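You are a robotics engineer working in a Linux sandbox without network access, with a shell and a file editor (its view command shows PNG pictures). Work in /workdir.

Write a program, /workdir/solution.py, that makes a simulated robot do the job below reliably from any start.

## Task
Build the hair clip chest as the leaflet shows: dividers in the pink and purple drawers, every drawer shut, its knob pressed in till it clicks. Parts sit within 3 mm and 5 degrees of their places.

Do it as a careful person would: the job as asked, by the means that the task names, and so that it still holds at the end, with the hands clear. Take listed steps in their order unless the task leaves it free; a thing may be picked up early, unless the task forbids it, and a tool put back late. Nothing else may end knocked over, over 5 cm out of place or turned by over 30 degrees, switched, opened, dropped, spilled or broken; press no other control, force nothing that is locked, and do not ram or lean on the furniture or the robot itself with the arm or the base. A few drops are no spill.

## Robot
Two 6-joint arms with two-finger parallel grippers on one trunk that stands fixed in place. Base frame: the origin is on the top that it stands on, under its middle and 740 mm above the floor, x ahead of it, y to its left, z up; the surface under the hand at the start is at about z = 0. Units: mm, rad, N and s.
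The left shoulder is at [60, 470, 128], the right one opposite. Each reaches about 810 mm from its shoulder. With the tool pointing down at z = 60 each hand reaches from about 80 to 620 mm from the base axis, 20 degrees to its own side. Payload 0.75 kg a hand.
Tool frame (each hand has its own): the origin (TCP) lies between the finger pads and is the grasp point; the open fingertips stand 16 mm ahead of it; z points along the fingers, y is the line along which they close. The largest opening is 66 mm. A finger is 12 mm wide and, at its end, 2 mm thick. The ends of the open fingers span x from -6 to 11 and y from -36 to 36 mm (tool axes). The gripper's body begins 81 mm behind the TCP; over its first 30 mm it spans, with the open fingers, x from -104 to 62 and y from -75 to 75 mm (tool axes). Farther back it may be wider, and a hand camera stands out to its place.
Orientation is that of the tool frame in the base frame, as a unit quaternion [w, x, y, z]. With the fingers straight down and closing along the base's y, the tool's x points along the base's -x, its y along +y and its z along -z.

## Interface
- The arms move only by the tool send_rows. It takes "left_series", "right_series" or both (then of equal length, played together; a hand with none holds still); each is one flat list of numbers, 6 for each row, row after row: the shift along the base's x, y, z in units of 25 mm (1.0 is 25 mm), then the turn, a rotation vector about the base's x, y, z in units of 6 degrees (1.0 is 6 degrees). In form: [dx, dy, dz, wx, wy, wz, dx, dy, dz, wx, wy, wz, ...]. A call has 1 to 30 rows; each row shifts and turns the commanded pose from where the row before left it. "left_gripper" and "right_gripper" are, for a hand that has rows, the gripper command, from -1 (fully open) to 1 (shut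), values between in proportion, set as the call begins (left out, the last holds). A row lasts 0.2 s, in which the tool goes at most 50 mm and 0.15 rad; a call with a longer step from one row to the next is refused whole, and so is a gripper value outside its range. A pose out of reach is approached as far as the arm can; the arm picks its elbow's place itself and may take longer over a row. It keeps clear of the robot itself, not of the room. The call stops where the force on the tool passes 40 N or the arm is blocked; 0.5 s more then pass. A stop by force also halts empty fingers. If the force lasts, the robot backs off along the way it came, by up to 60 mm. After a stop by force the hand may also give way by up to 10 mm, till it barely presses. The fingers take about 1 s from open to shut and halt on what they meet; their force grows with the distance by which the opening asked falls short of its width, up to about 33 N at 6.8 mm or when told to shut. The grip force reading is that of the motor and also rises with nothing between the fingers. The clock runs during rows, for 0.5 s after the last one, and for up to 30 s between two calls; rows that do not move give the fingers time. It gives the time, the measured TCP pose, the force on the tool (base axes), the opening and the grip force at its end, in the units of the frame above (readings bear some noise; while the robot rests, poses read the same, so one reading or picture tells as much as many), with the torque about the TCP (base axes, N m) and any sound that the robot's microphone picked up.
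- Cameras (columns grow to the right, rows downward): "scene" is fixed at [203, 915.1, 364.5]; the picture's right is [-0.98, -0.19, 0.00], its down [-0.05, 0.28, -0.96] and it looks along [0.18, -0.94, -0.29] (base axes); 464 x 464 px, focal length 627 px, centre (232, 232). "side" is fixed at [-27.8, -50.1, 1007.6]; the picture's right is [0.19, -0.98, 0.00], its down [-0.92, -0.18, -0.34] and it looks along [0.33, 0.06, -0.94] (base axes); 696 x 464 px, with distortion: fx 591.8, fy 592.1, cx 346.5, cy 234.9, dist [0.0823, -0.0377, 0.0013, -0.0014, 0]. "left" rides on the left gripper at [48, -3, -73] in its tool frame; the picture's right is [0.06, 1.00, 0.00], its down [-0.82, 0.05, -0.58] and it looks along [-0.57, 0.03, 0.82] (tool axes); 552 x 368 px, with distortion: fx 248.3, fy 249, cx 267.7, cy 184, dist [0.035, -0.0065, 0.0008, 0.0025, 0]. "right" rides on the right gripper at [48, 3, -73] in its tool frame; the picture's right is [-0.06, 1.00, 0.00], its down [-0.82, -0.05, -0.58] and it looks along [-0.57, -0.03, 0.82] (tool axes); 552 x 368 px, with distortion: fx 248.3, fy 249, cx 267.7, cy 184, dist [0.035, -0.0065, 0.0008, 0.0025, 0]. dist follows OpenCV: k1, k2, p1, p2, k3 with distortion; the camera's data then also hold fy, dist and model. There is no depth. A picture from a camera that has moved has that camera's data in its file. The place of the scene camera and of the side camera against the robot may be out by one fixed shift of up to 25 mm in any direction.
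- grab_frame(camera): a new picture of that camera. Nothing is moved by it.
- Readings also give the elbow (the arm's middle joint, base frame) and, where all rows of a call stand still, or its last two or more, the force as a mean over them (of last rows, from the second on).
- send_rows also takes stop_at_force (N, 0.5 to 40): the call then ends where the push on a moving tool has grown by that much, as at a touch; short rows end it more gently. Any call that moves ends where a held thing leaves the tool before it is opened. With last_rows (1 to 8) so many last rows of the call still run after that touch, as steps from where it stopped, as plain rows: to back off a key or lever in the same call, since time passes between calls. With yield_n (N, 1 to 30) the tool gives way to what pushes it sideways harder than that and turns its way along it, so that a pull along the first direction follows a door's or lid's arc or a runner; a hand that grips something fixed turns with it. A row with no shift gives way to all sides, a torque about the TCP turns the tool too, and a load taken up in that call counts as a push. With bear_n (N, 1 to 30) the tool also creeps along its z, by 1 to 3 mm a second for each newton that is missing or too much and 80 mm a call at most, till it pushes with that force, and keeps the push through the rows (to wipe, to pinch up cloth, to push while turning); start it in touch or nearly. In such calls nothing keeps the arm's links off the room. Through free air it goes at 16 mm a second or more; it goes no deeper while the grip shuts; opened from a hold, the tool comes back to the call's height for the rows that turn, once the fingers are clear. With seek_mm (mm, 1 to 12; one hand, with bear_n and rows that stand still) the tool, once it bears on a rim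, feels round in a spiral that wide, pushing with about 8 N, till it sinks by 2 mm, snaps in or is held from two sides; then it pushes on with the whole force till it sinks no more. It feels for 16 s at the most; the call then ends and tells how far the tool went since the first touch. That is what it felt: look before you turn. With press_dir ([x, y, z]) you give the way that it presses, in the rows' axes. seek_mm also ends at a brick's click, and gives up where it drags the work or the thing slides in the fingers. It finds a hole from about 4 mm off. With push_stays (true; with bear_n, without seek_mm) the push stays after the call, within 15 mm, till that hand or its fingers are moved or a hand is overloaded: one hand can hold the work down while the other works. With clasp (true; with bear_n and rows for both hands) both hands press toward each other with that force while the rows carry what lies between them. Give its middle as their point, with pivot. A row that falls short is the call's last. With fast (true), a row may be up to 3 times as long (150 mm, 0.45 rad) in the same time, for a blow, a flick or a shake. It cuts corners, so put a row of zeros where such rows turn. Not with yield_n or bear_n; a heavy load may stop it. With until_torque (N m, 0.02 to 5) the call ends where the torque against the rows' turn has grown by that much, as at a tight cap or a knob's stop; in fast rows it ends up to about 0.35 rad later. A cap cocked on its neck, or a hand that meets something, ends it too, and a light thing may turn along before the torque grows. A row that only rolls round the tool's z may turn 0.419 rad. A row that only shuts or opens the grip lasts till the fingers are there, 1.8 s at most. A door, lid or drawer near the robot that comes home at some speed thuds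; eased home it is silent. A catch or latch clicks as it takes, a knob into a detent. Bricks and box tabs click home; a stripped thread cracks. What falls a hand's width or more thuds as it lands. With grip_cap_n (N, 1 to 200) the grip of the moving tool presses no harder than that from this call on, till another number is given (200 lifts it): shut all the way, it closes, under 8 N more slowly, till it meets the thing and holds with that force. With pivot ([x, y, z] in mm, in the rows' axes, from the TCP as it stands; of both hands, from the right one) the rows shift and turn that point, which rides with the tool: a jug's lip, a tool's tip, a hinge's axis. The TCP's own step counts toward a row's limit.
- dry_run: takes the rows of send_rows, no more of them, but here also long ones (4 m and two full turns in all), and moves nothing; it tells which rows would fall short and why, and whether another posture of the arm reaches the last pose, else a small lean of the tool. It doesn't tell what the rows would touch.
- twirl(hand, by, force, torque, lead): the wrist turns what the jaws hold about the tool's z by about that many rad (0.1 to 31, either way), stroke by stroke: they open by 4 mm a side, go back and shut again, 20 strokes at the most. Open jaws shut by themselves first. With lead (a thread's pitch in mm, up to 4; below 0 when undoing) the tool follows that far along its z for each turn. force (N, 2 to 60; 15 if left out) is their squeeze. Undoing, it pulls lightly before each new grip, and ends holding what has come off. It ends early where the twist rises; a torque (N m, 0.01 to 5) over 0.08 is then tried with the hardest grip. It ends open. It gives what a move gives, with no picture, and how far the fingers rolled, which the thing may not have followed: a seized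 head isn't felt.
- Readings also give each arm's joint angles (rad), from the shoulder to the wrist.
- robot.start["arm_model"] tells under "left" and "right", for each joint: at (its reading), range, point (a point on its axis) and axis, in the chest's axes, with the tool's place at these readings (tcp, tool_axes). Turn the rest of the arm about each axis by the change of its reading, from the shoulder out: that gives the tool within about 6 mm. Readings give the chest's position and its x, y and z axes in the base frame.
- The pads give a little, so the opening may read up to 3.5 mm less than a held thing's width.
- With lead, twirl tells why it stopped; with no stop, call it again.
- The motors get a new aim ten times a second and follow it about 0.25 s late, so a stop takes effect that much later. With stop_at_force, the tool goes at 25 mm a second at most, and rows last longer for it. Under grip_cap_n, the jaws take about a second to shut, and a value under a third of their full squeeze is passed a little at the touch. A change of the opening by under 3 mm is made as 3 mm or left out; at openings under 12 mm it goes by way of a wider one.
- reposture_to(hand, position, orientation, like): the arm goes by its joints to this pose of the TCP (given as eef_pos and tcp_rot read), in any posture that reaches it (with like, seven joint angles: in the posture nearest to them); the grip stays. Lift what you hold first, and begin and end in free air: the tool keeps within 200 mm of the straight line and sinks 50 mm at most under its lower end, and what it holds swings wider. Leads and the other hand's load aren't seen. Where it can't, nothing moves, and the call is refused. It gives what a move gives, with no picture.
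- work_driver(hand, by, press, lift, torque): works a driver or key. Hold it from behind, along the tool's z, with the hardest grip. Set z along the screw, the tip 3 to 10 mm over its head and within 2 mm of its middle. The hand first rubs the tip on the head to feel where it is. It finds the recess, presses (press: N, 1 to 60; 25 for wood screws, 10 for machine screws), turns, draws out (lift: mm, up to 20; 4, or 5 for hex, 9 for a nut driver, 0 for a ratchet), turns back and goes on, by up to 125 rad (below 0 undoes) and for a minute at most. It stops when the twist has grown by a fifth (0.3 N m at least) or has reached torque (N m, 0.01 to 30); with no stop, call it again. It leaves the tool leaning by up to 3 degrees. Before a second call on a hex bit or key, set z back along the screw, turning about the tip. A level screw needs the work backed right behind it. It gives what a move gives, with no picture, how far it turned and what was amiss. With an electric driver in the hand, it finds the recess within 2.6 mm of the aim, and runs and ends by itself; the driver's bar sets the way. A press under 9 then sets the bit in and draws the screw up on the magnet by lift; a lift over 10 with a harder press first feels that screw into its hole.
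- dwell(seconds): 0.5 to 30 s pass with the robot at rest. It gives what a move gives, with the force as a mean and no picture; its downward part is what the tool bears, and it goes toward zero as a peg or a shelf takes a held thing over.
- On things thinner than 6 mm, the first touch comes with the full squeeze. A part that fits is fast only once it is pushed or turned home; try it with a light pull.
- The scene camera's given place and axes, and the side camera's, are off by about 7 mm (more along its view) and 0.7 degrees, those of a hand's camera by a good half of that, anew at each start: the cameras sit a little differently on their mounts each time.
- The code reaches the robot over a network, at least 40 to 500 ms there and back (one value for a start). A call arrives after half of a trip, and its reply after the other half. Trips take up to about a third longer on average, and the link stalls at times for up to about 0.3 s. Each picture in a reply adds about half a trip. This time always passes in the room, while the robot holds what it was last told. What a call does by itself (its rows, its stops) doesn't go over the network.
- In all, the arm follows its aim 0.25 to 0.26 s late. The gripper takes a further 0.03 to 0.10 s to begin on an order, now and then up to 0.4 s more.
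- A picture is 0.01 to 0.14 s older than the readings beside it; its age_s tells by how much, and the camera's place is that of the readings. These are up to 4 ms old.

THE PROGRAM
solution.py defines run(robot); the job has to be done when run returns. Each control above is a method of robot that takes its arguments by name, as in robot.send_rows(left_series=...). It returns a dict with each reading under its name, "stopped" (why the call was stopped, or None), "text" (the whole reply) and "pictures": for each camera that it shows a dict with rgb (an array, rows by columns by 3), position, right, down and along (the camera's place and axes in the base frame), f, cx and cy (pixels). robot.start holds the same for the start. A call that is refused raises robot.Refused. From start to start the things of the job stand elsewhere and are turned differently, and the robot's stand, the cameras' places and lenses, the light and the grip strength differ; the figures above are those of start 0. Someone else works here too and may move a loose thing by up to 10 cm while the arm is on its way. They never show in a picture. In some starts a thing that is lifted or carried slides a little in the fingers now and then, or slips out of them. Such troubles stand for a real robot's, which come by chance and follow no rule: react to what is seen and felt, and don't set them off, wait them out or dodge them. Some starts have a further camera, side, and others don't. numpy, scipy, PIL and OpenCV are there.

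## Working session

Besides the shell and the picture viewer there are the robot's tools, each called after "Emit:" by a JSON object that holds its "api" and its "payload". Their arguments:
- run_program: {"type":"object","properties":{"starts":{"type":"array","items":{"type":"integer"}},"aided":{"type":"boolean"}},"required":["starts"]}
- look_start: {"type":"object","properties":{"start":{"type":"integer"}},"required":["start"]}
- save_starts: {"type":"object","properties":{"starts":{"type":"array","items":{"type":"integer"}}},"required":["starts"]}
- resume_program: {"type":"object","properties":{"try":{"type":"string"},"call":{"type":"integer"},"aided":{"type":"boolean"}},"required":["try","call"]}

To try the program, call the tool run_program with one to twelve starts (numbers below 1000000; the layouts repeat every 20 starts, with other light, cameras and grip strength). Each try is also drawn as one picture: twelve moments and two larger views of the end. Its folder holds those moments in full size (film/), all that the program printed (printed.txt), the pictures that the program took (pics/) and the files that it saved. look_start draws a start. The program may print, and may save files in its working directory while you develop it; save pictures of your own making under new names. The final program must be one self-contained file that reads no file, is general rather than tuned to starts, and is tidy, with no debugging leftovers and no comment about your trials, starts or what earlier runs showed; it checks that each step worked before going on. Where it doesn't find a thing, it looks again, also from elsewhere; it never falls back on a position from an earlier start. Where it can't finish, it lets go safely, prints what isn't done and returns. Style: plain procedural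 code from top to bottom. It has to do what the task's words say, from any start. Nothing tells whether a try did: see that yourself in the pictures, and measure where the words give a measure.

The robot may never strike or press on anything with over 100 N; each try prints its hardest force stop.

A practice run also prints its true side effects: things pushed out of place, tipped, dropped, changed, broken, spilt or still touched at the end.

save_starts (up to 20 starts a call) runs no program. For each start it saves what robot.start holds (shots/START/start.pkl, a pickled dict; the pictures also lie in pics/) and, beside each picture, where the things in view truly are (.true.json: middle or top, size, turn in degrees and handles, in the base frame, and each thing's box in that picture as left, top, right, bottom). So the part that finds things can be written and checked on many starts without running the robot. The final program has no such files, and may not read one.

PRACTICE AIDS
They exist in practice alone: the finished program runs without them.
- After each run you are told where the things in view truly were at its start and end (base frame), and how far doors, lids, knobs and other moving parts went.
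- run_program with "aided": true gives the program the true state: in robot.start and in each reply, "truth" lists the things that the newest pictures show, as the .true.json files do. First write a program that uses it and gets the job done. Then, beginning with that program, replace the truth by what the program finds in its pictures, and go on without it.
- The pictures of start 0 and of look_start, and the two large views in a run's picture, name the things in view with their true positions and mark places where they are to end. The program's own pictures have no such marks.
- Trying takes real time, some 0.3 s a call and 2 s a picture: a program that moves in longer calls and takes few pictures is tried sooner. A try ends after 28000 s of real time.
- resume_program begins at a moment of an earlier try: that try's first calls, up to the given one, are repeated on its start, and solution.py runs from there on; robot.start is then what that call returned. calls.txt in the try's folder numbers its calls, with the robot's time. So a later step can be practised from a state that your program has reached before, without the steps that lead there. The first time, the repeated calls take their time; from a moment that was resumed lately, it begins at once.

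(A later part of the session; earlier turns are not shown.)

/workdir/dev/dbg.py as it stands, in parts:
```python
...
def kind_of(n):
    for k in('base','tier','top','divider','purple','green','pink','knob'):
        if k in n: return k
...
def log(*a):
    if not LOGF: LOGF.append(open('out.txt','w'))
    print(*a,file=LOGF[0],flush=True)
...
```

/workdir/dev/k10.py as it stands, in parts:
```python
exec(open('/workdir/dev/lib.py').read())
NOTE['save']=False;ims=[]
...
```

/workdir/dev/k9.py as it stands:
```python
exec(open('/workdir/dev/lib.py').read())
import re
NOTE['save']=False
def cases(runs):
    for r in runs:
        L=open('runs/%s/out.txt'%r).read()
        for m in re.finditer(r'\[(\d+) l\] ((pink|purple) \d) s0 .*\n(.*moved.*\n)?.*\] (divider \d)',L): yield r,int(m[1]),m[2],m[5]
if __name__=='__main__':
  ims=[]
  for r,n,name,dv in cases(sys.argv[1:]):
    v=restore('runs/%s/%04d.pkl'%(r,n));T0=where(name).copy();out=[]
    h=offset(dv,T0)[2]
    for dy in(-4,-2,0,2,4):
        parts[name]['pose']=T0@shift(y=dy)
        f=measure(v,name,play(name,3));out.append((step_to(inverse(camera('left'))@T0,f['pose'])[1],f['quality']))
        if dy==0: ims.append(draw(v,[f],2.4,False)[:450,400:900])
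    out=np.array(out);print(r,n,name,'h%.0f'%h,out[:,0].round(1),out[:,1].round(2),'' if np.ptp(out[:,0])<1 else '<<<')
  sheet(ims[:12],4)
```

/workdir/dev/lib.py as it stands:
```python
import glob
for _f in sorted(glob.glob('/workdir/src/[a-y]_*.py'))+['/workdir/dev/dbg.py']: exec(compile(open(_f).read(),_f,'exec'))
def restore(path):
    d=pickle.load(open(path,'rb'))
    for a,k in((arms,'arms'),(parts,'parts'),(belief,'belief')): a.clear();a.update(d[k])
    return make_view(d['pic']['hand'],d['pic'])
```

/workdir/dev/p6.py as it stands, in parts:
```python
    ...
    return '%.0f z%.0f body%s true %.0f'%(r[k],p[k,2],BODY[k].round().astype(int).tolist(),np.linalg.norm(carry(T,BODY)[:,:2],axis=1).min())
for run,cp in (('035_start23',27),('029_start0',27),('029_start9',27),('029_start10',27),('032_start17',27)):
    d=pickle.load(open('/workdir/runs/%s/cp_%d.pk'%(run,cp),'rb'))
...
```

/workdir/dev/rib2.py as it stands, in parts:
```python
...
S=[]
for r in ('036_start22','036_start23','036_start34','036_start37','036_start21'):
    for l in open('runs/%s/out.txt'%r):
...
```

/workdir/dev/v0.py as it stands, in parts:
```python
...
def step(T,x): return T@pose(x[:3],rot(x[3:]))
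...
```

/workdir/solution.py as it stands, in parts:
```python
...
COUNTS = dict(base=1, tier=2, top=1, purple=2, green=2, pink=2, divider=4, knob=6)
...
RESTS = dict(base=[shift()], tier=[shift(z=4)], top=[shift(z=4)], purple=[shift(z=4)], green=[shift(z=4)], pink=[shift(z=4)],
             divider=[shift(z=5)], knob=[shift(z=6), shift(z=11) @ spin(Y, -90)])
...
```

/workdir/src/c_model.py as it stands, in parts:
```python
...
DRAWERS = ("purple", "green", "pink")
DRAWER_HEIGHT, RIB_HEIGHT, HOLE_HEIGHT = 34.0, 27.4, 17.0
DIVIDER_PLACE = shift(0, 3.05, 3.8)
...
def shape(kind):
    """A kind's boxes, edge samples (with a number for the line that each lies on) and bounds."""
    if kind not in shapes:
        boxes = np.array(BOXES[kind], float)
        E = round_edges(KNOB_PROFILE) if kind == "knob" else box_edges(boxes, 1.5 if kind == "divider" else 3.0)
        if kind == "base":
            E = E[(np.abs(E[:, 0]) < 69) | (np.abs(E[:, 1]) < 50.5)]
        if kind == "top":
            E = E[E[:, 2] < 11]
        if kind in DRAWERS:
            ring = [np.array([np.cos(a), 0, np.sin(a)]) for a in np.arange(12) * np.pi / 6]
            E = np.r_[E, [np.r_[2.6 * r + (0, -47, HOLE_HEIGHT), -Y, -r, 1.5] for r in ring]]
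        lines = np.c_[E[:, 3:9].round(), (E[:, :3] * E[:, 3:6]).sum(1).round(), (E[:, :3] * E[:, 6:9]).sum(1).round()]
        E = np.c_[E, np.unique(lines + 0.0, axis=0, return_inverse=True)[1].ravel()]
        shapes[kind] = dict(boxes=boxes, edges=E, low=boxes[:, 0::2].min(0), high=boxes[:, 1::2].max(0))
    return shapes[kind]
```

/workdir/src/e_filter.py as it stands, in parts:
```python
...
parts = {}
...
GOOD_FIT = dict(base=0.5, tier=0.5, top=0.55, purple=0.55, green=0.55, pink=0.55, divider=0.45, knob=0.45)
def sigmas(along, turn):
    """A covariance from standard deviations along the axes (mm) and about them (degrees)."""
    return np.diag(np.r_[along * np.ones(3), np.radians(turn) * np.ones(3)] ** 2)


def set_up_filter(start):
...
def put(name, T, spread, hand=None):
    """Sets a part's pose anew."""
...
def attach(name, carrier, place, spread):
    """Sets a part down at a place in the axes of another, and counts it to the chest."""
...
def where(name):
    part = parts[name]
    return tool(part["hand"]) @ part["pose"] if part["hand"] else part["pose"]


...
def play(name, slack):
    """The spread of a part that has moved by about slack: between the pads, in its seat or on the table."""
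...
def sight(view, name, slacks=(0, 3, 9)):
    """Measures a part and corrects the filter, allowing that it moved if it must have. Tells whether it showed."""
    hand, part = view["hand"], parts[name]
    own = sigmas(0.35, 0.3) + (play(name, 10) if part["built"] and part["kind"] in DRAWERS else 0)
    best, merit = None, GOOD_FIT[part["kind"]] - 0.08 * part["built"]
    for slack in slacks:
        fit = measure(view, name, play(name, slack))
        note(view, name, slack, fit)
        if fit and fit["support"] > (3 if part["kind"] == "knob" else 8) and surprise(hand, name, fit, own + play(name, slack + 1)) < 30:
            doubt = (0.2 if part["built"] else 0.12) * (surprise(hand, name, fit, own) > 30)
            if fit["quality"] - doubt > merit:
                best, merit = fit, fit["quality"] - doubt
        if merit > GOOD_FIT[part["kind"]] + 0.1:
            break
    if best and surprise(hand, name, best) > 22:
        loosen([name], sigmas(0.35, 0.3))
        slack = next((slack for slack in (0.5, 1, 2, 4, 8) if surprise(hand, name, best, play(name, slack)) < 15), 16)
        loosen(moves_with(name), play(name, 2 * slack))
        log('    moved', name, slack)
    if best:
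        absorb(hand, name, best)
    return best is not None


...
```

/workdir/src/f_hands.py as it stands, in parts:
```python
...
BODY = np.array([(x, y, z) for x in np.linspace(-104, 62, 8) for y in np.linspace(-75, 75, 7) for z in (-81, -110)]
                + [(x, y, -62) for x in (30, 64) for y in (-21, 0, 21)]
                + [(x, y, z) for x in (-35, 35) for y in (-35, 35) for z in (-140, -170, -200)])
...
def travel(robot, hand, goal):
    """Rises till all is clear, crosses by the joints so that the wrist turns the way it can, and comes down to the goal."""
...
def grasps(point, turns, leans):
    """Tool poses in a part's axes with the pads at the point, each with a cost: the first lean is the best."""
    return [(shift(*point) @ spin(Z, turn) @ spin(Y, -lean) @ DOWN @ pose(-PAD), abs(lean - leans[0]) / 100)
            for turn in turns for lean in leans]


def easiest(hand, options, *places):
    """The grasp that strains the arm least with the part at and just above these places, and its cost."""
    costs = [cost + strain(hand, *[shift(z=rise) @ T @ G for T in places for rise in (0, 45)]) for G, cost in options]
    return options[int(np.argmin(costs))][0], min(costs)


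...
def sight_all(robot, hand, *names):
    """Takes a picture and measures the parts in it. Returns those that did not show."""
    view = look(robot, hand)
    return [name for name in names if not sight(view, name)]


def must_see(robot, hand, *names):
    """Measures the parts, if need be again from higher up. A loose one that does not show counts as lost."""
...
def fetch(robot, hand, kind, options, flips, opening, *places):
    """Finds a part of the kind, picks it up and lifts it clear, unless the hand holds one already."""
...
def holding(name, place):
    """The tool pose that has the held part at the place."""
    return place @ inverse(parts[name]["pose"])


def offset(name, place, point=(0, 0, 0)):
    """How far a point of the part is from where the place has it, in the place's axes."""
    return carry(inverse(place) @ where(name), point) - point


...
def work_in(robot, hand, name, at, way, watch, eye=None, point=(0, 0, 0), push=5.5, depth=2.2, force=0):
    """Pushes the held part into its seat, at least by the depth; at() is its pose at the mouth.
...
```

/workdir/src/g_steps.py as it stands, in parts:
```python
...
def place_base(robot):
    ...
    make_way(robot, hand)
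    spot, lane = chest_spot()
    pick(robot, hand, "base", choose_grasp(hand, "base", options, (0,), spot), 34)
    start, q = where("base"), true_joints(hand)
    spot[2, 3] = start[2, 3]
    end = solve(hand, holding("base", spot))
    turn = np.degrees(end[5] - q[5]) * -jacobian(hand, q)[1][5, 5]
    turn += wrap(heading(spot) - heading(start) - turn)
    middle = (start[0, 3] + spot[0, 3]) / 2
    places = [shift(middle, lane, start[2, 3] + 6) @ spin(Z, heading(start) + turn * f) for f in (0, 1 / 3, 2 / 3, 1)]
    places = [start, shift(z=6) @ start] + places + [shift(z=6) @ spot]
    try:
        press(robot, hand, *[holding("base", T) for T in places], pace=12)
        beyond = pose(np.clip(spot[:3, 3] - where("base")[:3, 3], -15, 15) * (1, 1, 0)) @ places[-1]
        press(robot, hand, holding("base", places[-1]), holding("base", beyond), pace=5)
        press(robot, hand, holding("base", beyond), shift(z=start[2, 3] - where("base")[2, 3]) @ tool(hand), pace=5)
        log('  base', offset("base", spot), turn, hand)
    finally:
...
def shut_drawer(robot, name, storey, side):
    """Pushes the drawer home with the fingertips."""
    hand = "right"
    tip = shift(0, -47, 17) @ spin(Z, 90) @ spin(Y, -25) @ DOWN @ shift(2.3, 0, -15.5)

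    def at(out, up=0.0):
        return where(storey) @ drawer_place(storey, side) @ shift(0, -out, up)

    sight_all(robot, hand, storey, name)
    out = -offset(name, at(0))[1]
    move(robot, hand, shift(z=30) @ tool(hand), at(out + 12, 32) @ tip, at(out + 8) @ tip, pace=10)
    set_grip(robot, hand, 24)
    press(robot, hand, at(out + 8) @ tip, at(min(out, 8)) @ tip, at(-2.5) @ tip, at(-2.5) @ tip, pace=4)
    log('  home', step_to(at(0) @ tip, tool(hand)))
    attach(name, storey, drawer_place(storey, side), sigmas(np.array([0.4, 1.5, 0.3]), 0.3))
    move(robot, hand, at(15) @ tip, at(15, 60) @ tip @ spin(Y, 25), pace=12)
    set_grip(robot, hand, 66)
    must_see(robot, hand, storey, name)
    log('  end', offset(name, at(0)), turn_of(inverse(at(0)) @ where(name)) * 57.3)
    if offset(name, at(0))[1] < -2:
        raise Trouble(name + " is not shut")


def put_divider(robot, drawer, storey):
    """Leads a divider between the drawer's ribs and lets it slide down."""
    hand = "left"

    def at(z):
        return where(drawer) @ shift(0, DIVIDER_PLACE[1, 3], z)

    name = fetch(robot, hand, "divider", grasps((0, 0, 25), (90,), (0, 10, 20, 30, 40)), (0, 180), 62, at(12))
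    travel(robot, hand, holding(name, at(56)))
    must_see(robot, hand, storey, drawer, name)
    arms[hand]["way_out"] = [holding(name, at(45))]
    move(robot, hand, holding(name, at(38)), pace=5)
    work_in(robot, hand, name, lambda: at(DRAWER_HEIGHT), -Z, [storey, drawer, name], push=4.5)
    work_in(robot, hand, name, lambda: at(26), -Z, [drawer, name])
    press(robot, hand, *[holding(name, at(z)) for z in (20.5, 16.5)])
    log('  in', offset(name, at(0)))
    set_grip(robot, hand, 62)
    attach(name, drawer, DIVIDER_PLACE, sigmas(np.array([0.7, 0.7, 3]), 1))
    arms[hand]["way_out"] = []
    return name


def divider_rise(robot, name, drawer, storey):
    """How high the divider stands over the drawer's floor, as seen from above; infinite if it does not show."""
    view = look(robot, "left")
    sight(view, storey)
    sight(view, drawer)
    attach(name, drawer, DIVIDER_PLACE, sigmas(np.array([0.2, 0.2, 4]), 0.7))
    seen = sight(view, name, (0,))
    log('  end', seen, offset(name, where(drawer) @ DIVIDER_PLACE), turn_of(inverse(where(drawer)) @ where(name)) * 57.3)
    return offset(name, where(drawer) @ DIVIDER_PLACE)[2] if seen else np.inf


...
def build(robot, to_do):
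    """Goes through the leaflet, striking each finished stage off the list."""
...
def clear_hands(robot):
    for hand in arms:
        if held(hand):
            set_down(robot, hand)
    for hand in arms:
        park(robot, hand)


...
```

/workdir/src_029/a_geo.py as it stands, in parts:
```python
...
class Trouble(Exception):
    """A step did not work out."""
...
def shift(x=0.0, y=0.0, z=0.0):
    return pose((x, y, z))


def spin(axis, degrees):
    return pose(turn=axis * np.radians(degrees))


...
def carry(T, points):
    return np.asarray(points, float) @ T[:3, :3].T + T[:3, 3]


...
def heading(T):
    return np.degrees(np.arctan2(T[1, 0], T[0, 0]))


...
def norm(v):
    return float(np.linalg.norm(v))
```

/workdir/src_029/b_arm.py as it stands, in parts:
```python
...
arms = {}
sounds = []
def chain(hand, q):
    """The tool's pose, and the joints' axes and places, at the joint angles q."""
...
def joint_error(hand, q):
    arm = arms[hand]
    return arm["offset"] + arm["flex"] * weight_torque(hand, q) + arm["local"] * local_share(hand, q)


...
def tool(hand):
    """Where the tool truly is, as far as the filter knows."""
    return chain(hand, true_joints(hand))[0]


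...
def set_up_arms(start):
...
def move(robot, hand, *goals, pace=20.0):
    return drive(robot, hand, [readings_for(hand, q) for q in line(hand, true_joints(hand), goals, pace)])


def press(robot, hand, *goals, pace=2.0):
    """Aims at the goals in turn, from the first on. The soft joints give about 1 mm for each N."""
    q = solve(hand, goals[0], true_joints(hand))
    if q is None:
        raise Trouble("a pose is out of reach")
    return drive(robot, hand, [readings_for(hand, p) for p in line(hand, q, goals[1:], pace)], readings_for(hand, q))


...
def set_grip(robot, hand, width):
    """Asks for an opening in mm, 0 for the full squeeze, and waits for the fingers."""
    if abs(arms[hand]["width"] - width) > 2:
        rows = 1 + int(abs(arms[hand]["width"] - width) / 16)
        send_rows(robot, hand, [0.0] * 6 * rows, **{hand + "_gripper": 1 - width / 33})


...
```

View /workdir/v/a.jpg

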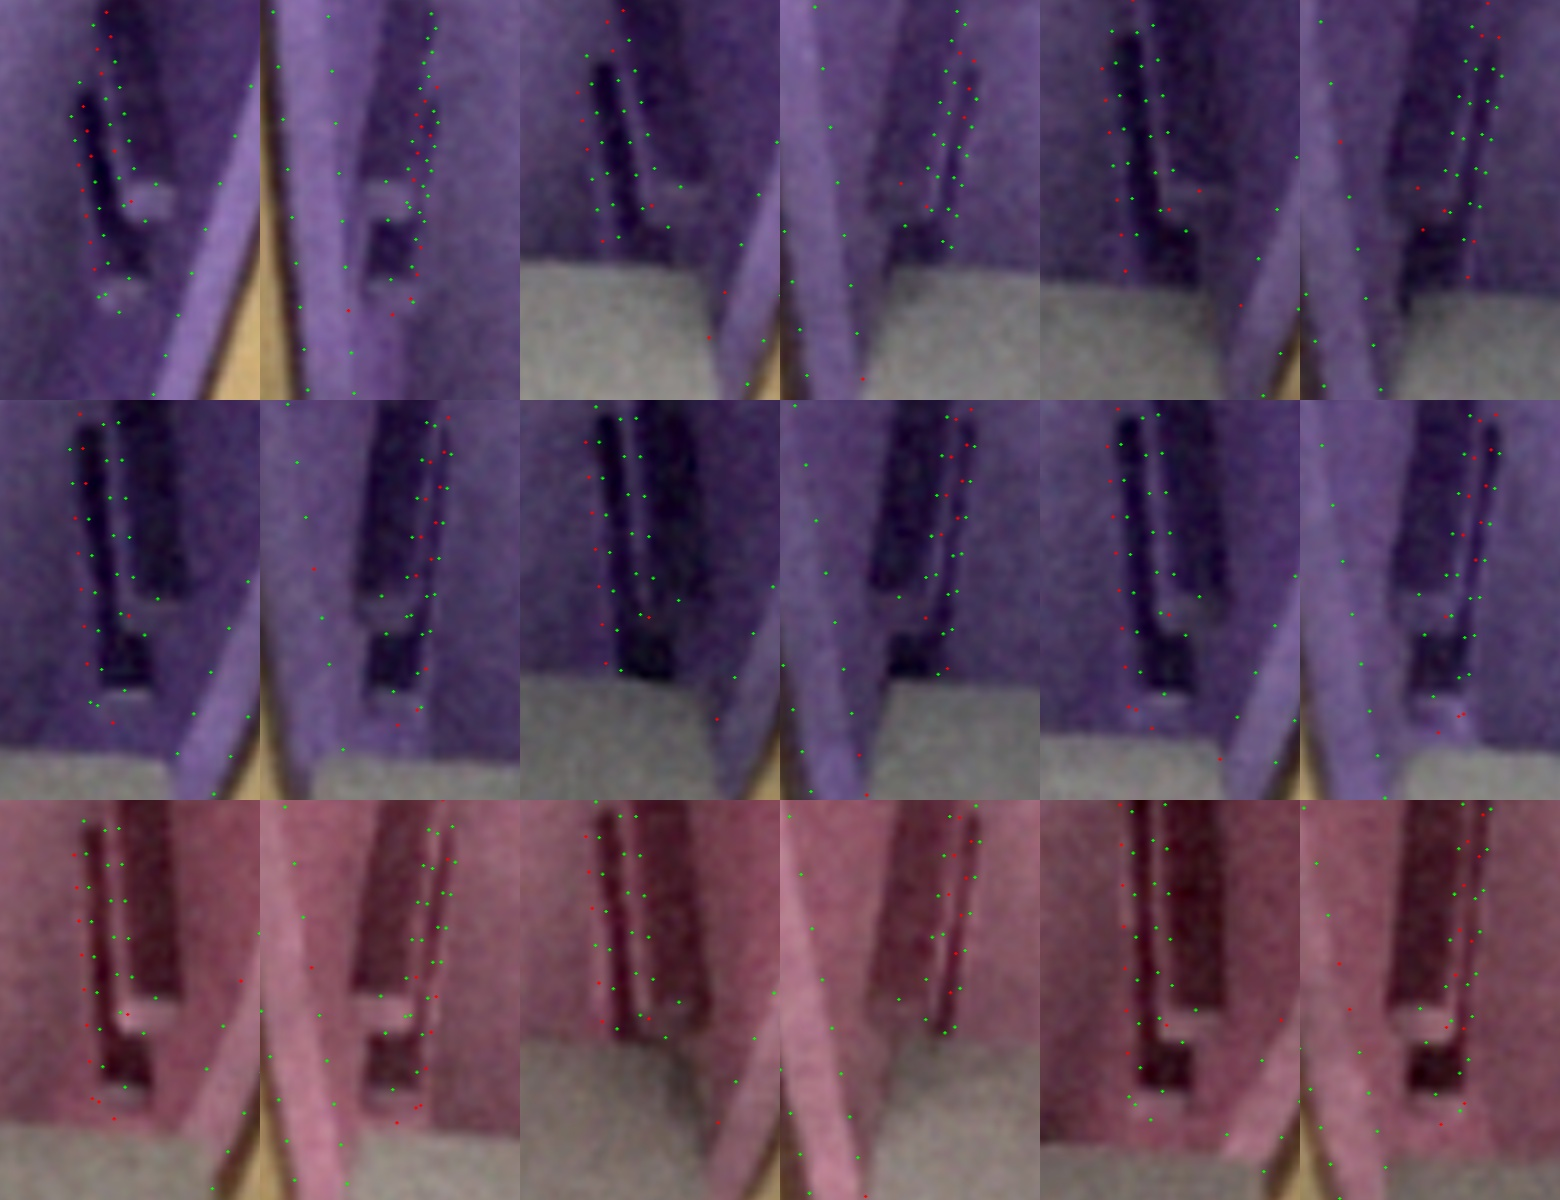

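```bash
cd /workdir && python3 - <<'E'
p='src/c_model.py';s=open(p).read()
s=s.replace('''            ring = [np.array''','''            faint = (np.abs(E[:, 0]) < 24.5) & (np.abs(E[:, 1]) < 9) & ((E[:, 1] > 7) | (E[:, 4] + E[:, 7] == 0))
            ring = [np.array''')
s=s.replace("E = np.r_[E, [np.r_[2.6","E = np.r_[E[~faint], [np.r_[2.6")
open(p,'w').write(s)

p='src/e_filter.py';s=open(p).read()
s=s.replace('''    own = sigmas(0.35, 0.3) + (play(name, 10) if part["built"] and part["kind"] in DRAWERS else 0)
''','''    slides = part["built"] and part["kind"] in DRAWERS
    own = sigmas(0.35, 0.3) + play(name, 10 * slides)
''')
s=s.replace('''        if merit > GOOD_FIT[part["kind"]] + 0.1:
''','''        if merit > GOOD_FIT[part["kind"]] + 0.1 and (slack or not slides):
''')
open(p,'w').write(s)

p='src/g_steps.py';s=open(p).read()
a=s.index('def put_divider(');b=s.index('def divider_rise(')
s=s[:a]+'''def put_divider(robot, drawer, storey):
    """Leads a divider between the drawer's ribs and lets it slide down."""
    hand = "left"

    def at(z, forward=0):
        return where(drawer) @ shift(0, DIVIDER_PLACE[1, 3] - forward, z)

    name = fetch(robot, hand, "divider", grasps((0, 0, 25), (90,), (0, 10, 20, 30, 40)), (0, 180), 62, at(12))
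    travel(robot, hand, holding(name, at(52, 36)))
    must_see(robot, hand, storey, drawer, name)
    arms[hand]["way_out"] = [holding(name, at(48))]
    move(robot, hand, holding(name, at(48)), holding(name, at(38)), pace=6)
    work_in(robot, hand, name, lambda: at(DRAWER_HEIGHT), -Z, [storey, drawer, name], push=4.5)
    work_in(robot, hand, name, lambda: at(RIB_HEIGHT), -Z, [storey, drawer, name], depth=3)
    press(robot, hand, *[holding(name, at(z)) for z in (21.5, 17)])
    sight_all(robot, hand, storey, drawer, name)
    log('  in', offset(name, at(0)))
    if abs(offset(name, at(0))[1]) > 4:
        raise Trouble(name + " has missed its slot")
    set_grip(robot, hand, 62)
    attach(name, drawer, DIVIDER_PLACE, sigmas(np.array([0.7, 0.7, 3]), 1))
    arms[hand]["way_out"] = []
    return name


'''+s[b:]
s=s.replace('''    move(robot, hand, at(15) @ tip, at(15, 60) @ tip @ spin(Y, 25), pace=12)
''','''    above = [(tip @ spin(Y, 25 - lean), lean / 100) for lean in (0, 12, 25)]
    move(robot, hand, at(15) @ tip, at(15, 60) @ easiest(hand, above, at(15, 30))[0], pace=12)
''')
open(p,'w').write(s)
E
python3 dev/k9.py 036_start37 | cut -c12- | head -30; ls shots | tr '\n' ' '; python3 - <<'E'
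import pickle,json,glob
s=pickle.load(open('/workdir/shots/0/start.pkl','rb'));print(s.keys())
print(glob.glob('/workdir/shots/0/*/*'))
d=json.load(open(glob.glob('/workdir/shots/0/pics/*side*.true.json')[0]));print(str(d)[:900])
E
```

```text
 112 purple 1 h54 [0.7 0.7 0.7 0.7 0.7] [0.79 0.79 0.78 0.79 0.79] 
 114 purple 1 h40 [0.  3.3 3.4 0.  3.8] [0.69 0.6  0.6  0.68 0.61] <<<
 121 purple 1 h28 [-1.8 -1.8 -1.8 -1.8 -1.8] [0.74 0.74 0.74 0.74 0.74] 
 129 purple 1 h32 [-2.1 -2.2 -2.4 -2.3 -2.4] [0.74 0.74 0.72 0.72 0.75] 
 137 purple 1 h32 [-2.7 -2.7 -2.7 -2.7 -2.6] [0.75 0.75 0.75 0.75 0.75] 
 149 purple 1 h55 [-3.8 -3.8 -3.8 -3.8 -3.8] [0.75 0.75 0.76 0.75 0.75] 
 151 purple 1 h35 [-4. -4. -4. -4. -4.] [0.73 0.73 0.74 0.73 0.73] 
 158 purple 1 h28 [-3.7 -3.7 -3.7 -3.7 -3.7] [0.76 0.77 0.76 0.76 0.75] 
 164 purple 1 h30 [-2.9 -2.9 -2.9 -2.9 -2.9] [0.78 0.78 0.78 0.78 0.78] 
 172 purple 1 h28 [-2.5 -2.5 -2.5 -2.5 -2.5] [0.79 0.79 0.79 0.79 0.79] 
 180 purple 1 h33 [-1.7 -1.7 -1.4 -1.3 -1.6] [0.63 0.63 0.65 0.65 0.64] 
 188 purple 1 h30 [-3.3 -3.3 -3.3 -3.3 -3.3] [0.76 0.76 0.76 0.76 0.76] 
 198 purple 1 h4 [-7.4 -7.4 -7.4 -7.4 -7.4] [0.86 0.86 0.86 0.86 0.86] 
 216 purple 2 h63 [-1. -1. -1. -1. -1.] [0.81 0.81 0.81 0.81 0.81] 
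 218 purple 2 h38 [-0.3 -0.3 -0.3 -0.3 -0.3] [0.75 0.75 0.75 0.75 0.75] 
 226 purple 2 h42 [-0.1 -0.1 -0.1 -0.1 -0. ] [0.77 0.77 0.77 0.77 0.77] 
 234 purple 2 h42 [-0. -0.  0.  0.  0.] [0.77 0.78 0.77 0.77 0.78] 
 241 purple 2 h30 [0.5 0.5 0.6 0.6 0.5] [0.61 0.61 0.6  0.61 0.62] 
 249 purple 2 h32 [-1.9 -1.9 -1.9 -1.8 -1.8] [0.75 0.75 0.74 0.75 0.76] 
 259 purple 2 h4 [-1.  -1.  -0.9 -0.9 -0.9] [0.78 0.77 0.78 0.77 0.78] 
 492 pink 1 h58 [0.6 0.6 0.6 0.6 0.6] [0.82 0.81 0.81 0.81 0.81] 
 494 pink 1 h36 [0.5 0.5 0.5 0.5 0.5] [0.78 0.78 0.78 0.78 0.78] 
 501 pink 1 h26 [-0.2 -0.2 -0.2 -0.2 -0.2] [0.8  0.8  0.8  0.79 0.8 ] 
 511 pink 1 h4 [-1.9 -1.9 -1.9 -1.9 -1.9] [0.87 0.87 0.87 0.87 0.87] 
 526 pink 2 h54 [-8.2 -1.3 -1.3 -1.3 -1.3] [0.68 0.82 0.82 0.82 0.82] <<<
 528 pink 2 h38 [5.  5.  5.  5.  5.1] [0.75 0.76 0.76 0.75 0.76] 
 535 pink 2 h26 [4.7 4.7 4.7 4.7 4.7] [0.83 0.83 0.83 0.83 0.83] 
 545 pink 2 h4 [5.8 5.8 5.8 5.8 5.8] [0.83 0.83 0.83 0.83 0.83] 
0 1 10 11 12 13 14 15 16 17 18 19 2 3 4 5 6 7 8 9 dict_keys(['stopped', 'text', 't', 'left_eef_pos', 'left_tcp_rot', 'left_ft_force', 'left_wrist_torque', 'left_width', 'left_grasp_force', 'left_joint angles', 'left_elbow', 'right_eef_pos', 'right_tcp_rot', 'right_ft_force', 'right_wrist_torque', 'right_width', 'right_grasp_force', 'right_joint angles', 'right_elbow', 'chest position', 'chest axes', 'pictures', 'arm_model'])
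['/workdir/shots/0/pics/000_scene.png', '/workdir/shots/0/pics/000_left.json', '/workdir/shots/0/pics/000_left.png', '/workdir/shots/0/pics/000_side.true.json', '/workdir/shots/0/pics/000_scene.json', '/workdir/shots/0/pics/000_scene.true.json', '/workdir/shots/0/pics/000_right.true.json', '/workdir/shots/0/pics/000_right.png', '/workdir/shots/0/pics/000_left.true.json', '/workdir/shots/0/pics/000_side.json', '/workdir/shots/0/pics/000_right.json', '/workdir/shots/0/pics/000_side.png']
{'time_s': 0.0, 'things': [{'name': 'clip chest base', 'centre': [416.0, 26.0, 32.0], 'size': [156.0, 118.0, 63.0], 'yaw': 11.0, 'tilt': 0, 'foot_top_z': [0.0, 63.0], 'box': [320, 148, 386, 235]}, {'name': 'chest tier', 'centre': [307.0, 385.0, 27.0], 'size': [136.0, 100.0, 45.0], 'yaw': -90.0, 'tilt': 0, 'foot_top_z': [4.0, 49.0], 'box': [102, 174, 188, 240]}, {'name': 'chest tier', 'centre': [439.0, 385.0, 27.0], 'size': [136.0, 100.0, 45.0], 'yaw': -90.0, 'tilt': 0, 'foot_top_z': [4.0, 49.0], 'box': [117, 110, 211, 181]}, {'name': 'chest top', 'centre': [454.0, 228.0, 22.0], 'size': [136.0, 100.0, 36.0], 'yaw': -90.0, 'tilt': 0, 'foot_top_z': [4.0, 40.0], 'box': [208, 126, 293, 177]}, {'name': 'purple chest drawer', 'centre': [428.0, -230.0, 21.0], 'size': [56.0, 34.0, 94.0], 'yaw': -90.0, 'tilt': 90, 'foot_top_z': [4.0, 38.0], 'box': [474, 186, 515, 240]}, {'name': 'white drawer divi
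```

```bash
cd /workdir && cat > dev/dry.py <<'E'
exec(open('/workdir/dev/lib.py').read())
import json,traceback,collections
log=lambda *a:None
TRUE=[];WORST={};STEP=['']
def load(n):
    s=pickle.load(open('/workdir/shots/%d/start.pkl'%n,'rb'));T={}
    for f in glob.glob('/workdir/shots/%d/pics/*.true.json'%n):
        for t in json.load(open(f))['things']:
            k=kind_of(t['name']) if 'tray' not in t['name'] and 'rack' not in t['name'] and 'leaflet' not in t['name'] else None
            if 'knob' in t['name'] and k: k='knob'
            if k: T[(k,tuple(t['centre']))]=t
    out=[]
    for (k,c),t in T.items():
        P=shift(c[0],c[1],t['foot_top_z'][0])@spin(Z,t['yaw'])
        if k=='knob' and t['foot_top_z'][1]-t['foot_top_z'][0]<17: P=shift(c[0],c[1],0)@spin(Z,t['yaw'])@shift(10,0,0)@RESTS['knob'][1]
        out.append((k,P))
    return s,out
def worst(key,v):
    if v<WORST.get(key,(1e9,))[0]: WORST[key]=(round(float(v),2),STEP[0])
def drive(robot,hand,path,origin=None):
    arm=arms[hand];L=arm['limits'];other='left' if hand=='right' else 'right'
    ob=carry(tool(other),np.r_[BODY,[[0,0,0]]])
    for q in path:
        worst('limit',min((q-L[:,0]).min(),(L[:,1]-q).min()));worst('elbow',q[2])
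        T,ax,pl=chain(hand,q);p=carry(T,BODY);low=p[p[:,2]<120]
        if len(low): worst('pole',np.linalg.norm(low[:,:2],axis=1).min())
        worst('wall',pl[2][1]+505)
        tt=chain(hand,q+joint_error(hand,q))[0];p=carry(tt,BODY)
        worst('hands',np.linalg.norm(p[:,None]-ob,axis=2).min());worst('table',p[:,2].min())
    arm['q']=path[-1];arm['command']=chain(hand,path[-1])[0]
settle=lambda robot,hand,goal,*a:move(robot,hand,goal)
def bear(robot,hand,q,a,b):
    if hand=='left' and norm(b)>10: sounds.append('snap')
    return collections.defaultdict(int)
def set_grip(robot,hand,w): arms[hand]['width']=w
grip_holds=lambda *a:True
take_command=lambda *a:None
look=lambda robot,hand:dict(hand=hand)
sight=lambda *a:True
share_in_view=lambda v,n:0
def take_stock(v): discover(v,list(COUNTS))
def discover(v,kinds):
    for k,P in TRUE:
        if k not in kinds: continue
        used=[p for p in parts.values() if p['kind']==k and not p['lost'] and norm(p.get('origin',p['pose'])[:3,3]-P[:3,3])<5]
        free=[n for n in parts if parts[n]['kind']==k and parts[n]['lost']]
        if not used and free: put(free[0],P,sigmas(1,1));parts[free[0]]['racked']=False
def attempt(robot,step,*a):
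    STEP[0]='%s%s'%(step.__name__,list(a));return step(robot,*a)
def dry(n,seed):
    s,TRUE[:]=load(n);WORST.clear()
    for st in(arms,parts,belief,shapes): st.clear()
    set_up_arms(s);set_up_filter(s);rng=np.random.default_rng(seed)
    for a in arms.values(): a['offset']=rng.normal(0,.025,6)
    rack=[P for k,P in TRUE if k=='knob']
    res='ok'
    try: build(None,list(range(9)));clear_hands(None)
    except Trouble as e: res='FAIL %s %s @%s'%(STEP[0],e,[f.name+':%d'%f.lineno for f in traceback.extract_tb(e.__traceback__)][-4:-1])
    b=where('base');print(n,seed,res,'(%d %d %d)'%(b[0,3],b[1,3],heading(b)),{k:v for k,v in WORST.items() if v[0]<dict(limit=.05,elbow=.3,pole=66,wall=5,hands=30,table=12)[k]},flush=True)
if __name__=='__main__':
    for n in eval(sys.argv[1]):
        for seed in eval(sys.argv[2]): dry(n,seed*20+n)
E
python3 - <<'E'
import sys;sys.argv=['x']
__name__='m'
exec(open('/workdir/dev/dry.py').read())
for n in range(20):
    s,T=load(n);print(n,dict(collections.Counter(k for k,P in T)),[ (P[:2,3].astype(int).tolist(),int(heading(P))) for k,P in T if k=='base'], s['chest position'][2])
E
time python3 dev/dry.py "[0]" "[0]"
```

```text
0 {'base': 1, 'tier': 2, 'top': 1, 'purple': 2, 'divider': 4, 'green': 2, 'pink': 2, 'knob': 2} [([416, 26], 11)] 128.0
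1 {'base': 1, 'tier': 2, 'top': 1, 'purple': 2, 'divider': 4, 'green': 2, 'pink': 2, 'knob': 2} [([383, 27], -76)] 127.8
2 {'base': 1, 'tier': 2, 'top': 1, 'purple': 2, 'divider': 4, 'green': 2, 'pink': 2, 'knob': 2} [([370, 22], -113)] 128.0
3 {'base': 1, 'tier': 2, 'top': 1, 'purple': 2, 'divider': 4, 'green': 2, 'pink': 2, 'knob': 2} [([403, 19], -83)] 127.9
4 {'base': 1, 'tier': 2, 'top': 1, 'purple': 2, 'divider': 4, 'green': 2, 'pink': 2, 'knob': 2} [([401, 36], -166)] 127.9
5 {'base': 1, 'tier': 2, 'top': 1, 'purple': 2, 'divider': 4, 'green': 2, 'pink': 2, 'knob': 2} [([362, 29], -142)] 128.0
6 {'base': 1, 'tier': 2, 'top': 1, 'purple': 2, 'divider': 4, 'green': 2, 'pink': 2, 'knob': 2} [([395, 9], -95)] 128.1
7 {'base': 1, 'tier': 2, 'top': 1, 'purple': 2, 'divider': 4, 'green': 2, 'pink': 2, 'knob': 2} [([382, 32], -167)] 128.0
8 {'base': 1, 'tier': 2, 'top': 1, 'purple': 2, 'divider': 4, 'green': 2, 'pink': 2, 'knob': 2} [([419, 45], -6)] 128.2
9 {'base': 1, 'tier': 2, 'top': 1, 'purple': 2, 'divider': 4, 'green': 2, 'pink': 2, 'knob': 2} [([368, 22], 36)] 128.1
10 {'base': 1, 'tier': 2, 'top': 1, 'purple': 2, 'divider': 4, 'green': 2, 'pink': 2, 'knob': 2} [([390, -69], -167)] 128.0
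11 {'base': 1, 'tier': 2, 'top': 1, 'purple': 2, 'divider': 4, 'green': 2, 'pink': 2, 'knob': 2} [([338, 28], -96)] 128.0
12 {'base': 1, 'tier': 2, 'top': 1, 'purple': 2, 'divider': 4, 'green': 2, 'pink': 2, 'knob': 2} [([410, 35], -172)] 127.9
13 {'base': 1, 'tier': 2, 'top': 1, 'purple': 2, 'divider': 4, 'green': 2, 'pink': 2, 'knob': 2} [([372, 16], 148)] 128.1
14 {'base': 1, 'tier': 2, 'top': 1, 'purple': 2, 'divider': 4, 'green': 2, 'pink': 2, 'knob': 2} [([371, 3], 179)] 128.1
15 {'base': 1, 'tier': 2, 'top': 1, 'purple': 2, 'divider': 4, 'green': 2, 'pink': 2, 'knob': 2} [([375, 14], -23)] 128.0
16 {'base': 1, 'tier': 2, 'top': 1, 'purple': 2, 'divider': 4, 'green': 2, 'pink': 2, 'knob': 2} [([407, 51], -2)] 128.2
17 {'base': 1, 'tier': 2, 'top': 1, 'purple': 2, 'divider': 4, 'green': 2, 'pink': 2, 'knob': 2} [([402, -74], -100)] 128.0
18 {'base': 1, 'tier': 2, 'top': 1, 'purple': 2, 'divider': 4, 'green': 2, 'pink': 2, 'knob': 2} [([360, 8], -154)] 128.0
19 {'base': 1, 'tier': 2, 'top': 1, 'purple': 2, 'divider': 4, 'green': 2, 'pink': 2, 'knob': 2} [([398, 28], -96)] 128.0
0 0 FAIL place_base[] a pose on the way is out of reach @['attempt:49', 'place_base:38', 'press:213'] (416 26 10) {}
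real	0m1.803s
user	0m1.886s
sys	0m0.122s
```

```bash
cd /workdir && python3 - <<'E'
import pickle,numpy as np
for r in('036_start22','029_start9'):
    d=pickle.load(open('/workdir/runs/%s/cp_39.pk'%r,'rb'))
    print([(p['origin'][:3,3].round().tolist(),p['origin'][2,2].round(1)) for n,p in d['parts'].items() if 'knob' in n])
p='src/g_steps.py';s=open(p).read()
s=s.replace('''    middle = (start[0, 3] + spot[0, 3]) / 2
    places = [shift(middle, lane,''','''    places = [shift(spot[0, 3], lane,''')
open(p,'w').write(s)
p='dev/dry.py';s=open(p).read()
s=s.replace("    return s,out\n","    ks=[P for k,P in out if k=='knob'];top=[P for k,P in out if k=='top'][0]\n    out=[o for o in out if o[0]!='knob']+[('knob',shift(top[0,3]-179+dx,top[1,3]+2+dy,6)) for dx in(0,-40) for dy in(-40,0,40)]\n    return s,out\n")
open(p,'w').write(s)
E
(python3 dev/dry.py "range(10)" "[0,1]" > v/d1.txt &  python3 dev/dry.py "range(10,20)" "[0,1]" > v/d2.txt; wait); cat v/d1.txt v/d2.txt | cut -c1-260
```

```text
[([272.0, 190.0, 7.0], np.float64(1.0)), ([272.0, 229.0, 7.0], np.float64(1.0)), ([271.0, 269.0, 7.0], np.float64(1.0)), ([310.0, 230.0, 7.0], np.float64(1.0)), ([309.0, 270.0, 6.0], np.float64(1.0)), ([310.0, 191.0, 5.0], np.float64(1.0))]
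[([318.0, 272.0, 7.0], np.float64(1.0)), ([294.0, 329.0, 11.0], np.float64(0.0)), ([281.0, 193.0, 6.0], np.float64(1.0)), ([319.0, 193.0, 7.0], np.float64(1.0)), ([334.0, 324.0, 11.0], np.float64(0.0)), ([318.0, 233.0, 6.0], np.float64(1.0))]
0 0 FAIL place_base[] a pose on the way is out of reach @['attempt:51', 'place_base:37', 'press:213'] (416 26 10) {}
0 20 FAIL place_base[] a pose on the way is out of reach @['attempt:51', 'place_base:37', 'press:213'] (416 26 11) {}
1 1 FAIL put_on['tier', 'base'] tier 1 does not go down @['dry:59', 'build:371', 'attempt:51'] (346 2 -89) {}
1 21 FAIL put_on['tier', 'base'] tier 1 does not go down @['dry:59', 'build:371', 'attempt:51'] (346 2 -90) {}
2 2 FAIL put_on['tier', 'base'] tier 1 does not go down @['dry:59', 'build:371', 'attempt:51'] (346 0 -89) {}
2 22 FAIL put_on['tier', 'base'] tier 1 does not go down @['dry:59', 'build:371', 'attempt:51'] (346 0 -90) {}
3 3 FAIL put_on['tier', 'base'] tier 1 does not go down @['dry:59', 'build:371', 'attempt:51'] (346 2 -89) {}
3 23 FAIL put_on['tier', 'base'] tier 1 does not go down @['dry:59', 'build:371', 'attempt:51'] (346 2 -90) {}
4 4 FAIL put_on['tier', 'base'] tier 1 does not go down @['dry:59', 'build:371', 'attempt:51'] (346 0 -89) {}
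4 24 FAIL put_on['tier', 'base'] tier 1 does not go down @['dry:59', 'build:371', 'attempt:51'] (346 0 -89) {}
5 5 FAIL put_on['tier', 'base'] tier 1 does not go down @['dry:59', 'build:371', 'attempt:51'] (346 0 -89) {}
5 25 FAIL put_on['tier', 'base'] tier 1 does not go down @['dry:59', 'build:371', 'attempt:51'] (346 0 -90) {}
6 6 FAIL put_on['tier', 'base'] tier 1 does not go down @['dry:59', 'build:371', 'attempt:51'] (346 0 -89) {}
6 26 FAIL put_on['tier', 'base'] tier 1 does not go down @['dry:59', 'build:371', 'attempt:51'] (346 0 -89) {}
7 7 FAIL put_on['tier', 'base'] tier 1 does not go down @['dry:59', 'build:371', 'attempt:51'] (346 0 -89) {}
7 27 FAIL put_on['tier', 'base'] tier 1 does not go down @['dry:59', 'build:371', 'attempt:51'] (346 0 -90) {}
8 8 FAIL put_on['tier', 'base'] tier 1 does not go down @['dry:59', 'build:371', 'attempt:51'] (346 0 -89) {}
8 28 FAIL put_on['tier', 'base'] tier 1 does not go down @['dry:59', 'build:371', 'attempt:51'] (346 0 -89) {}
9 9 FAIL put_on['tier', 'base'] tier 1 does not go down @['dry:59', 'build:371', 'attempt:51'] (346 0 -90) {}
9 29 FAIL put_on['tier', 'base'] tier 1 does not go down @['dry:59', 'build:371', 'attempt:51'] (346 0 -89) {}
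10 10 FAIL put_on['tier', 'base'] tier 1 does not go down @['dry:59', 'build:371', 'attempt:51'] (329 -73 -110) {}
10 30 FAIL put_on['tier', 'base'] tier 1 does not go down @['dry:59', 'build:371', 'attempt:51'] (329 -72 -110) {}
11 11 FAIL put_on['tier', 'base'] tier 1 does not go down @['dry:59', 'build:371', 'attempt:51'] (346 0 -90) {}
11 31 FAIL put_on['tier', 'base'] tier 1 does not go down @['dry:59', 'build:371', 'attempt:51'] (346 0 -89) {}
12 12 FAIL put_on['tier', 'base'] tier 1 does not go down @['dry:59', 'build:371', 'attempt:51'] (346 0 -89) {}
12 32 FAIL put_on['tier', 'base'] tier 1 does not go down @['dry:59', 'build:371', 'attempt:51'] (346 0 -89) {}
13 13 FAIL place_base[] a pose on the way is out of reach @['attempt:51', 'place_base:37', 'press:213'] (372 15 148) {}
13 33 FAIL put_on['tier', 'base'] tier 1 does not go down @['dry:59', 'build:371', 'attempt:51'] (346 0 -89) {}
14 14 FAIL put_on['tier', 'base'] tier 1 does not go down @['dry:59', 'build:371', 'attempt:51'] (340 -23 -96) {}
14 34 FAIL place_base[] a pose on the way is out of reach @['attempt:51', 'place_base:37', 'press:213'] (371 2 179) {}
15 15 FAIL put_on['tier', 'base'] tier 1 does not go down @['dry:59', 'build:371', 'attempt:51'] (346 0 -90) {}
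15 35 FAIL put_on['tier', 'base'] tier 1 does not go down @['dry:59', 'build:371', 'attempt:51'] (346 0 -90) {}
16 16 FAIL put_on['tier', 'base'] tier 1 does not go down @['dry:59', 'build:371', 'attempt:51'] (346 0 -90) {}
16 36 FAIL put_on['tier', 'base'] tier 1 does not go down @['dry:59', 'build:371', 'attempt:51'] (346 0 -90) {}
17 17 FAIL put_on['tier', 'base'] tier 1 does not go down @['dry:59', 'build:371', 'attempt:51'] (329 -72 -110) {}
17 37 FAIL put_on['tier', 'base'] tier 1 does not go down @['dry:59', 'build:371', 'attempt:51'] (329 -72 -110) {}
18 18 FAIL put_on['tier', 'base'] tier 1 does not go down @['dry:59', 'build:371', 'attempt:51'] (346 0 -90) {}
18 38 FAIL put_on['tier', 'base'] tier 1 does not go down @['dry:59', 'build:371', 'attempt:51'] (346 0 -89) {}
19 19 FAIL put_on['tier', 'base'] tier 1 does not go down @['dry:59', 'build:371', 'attempt:51'] (346 0 -89) {}
19 39 FAIL put_on['tier', 'base'] tier 1 does not go down @['dry:59', 'build:371', 'attempt:51'] (346 0 -89) {}
```

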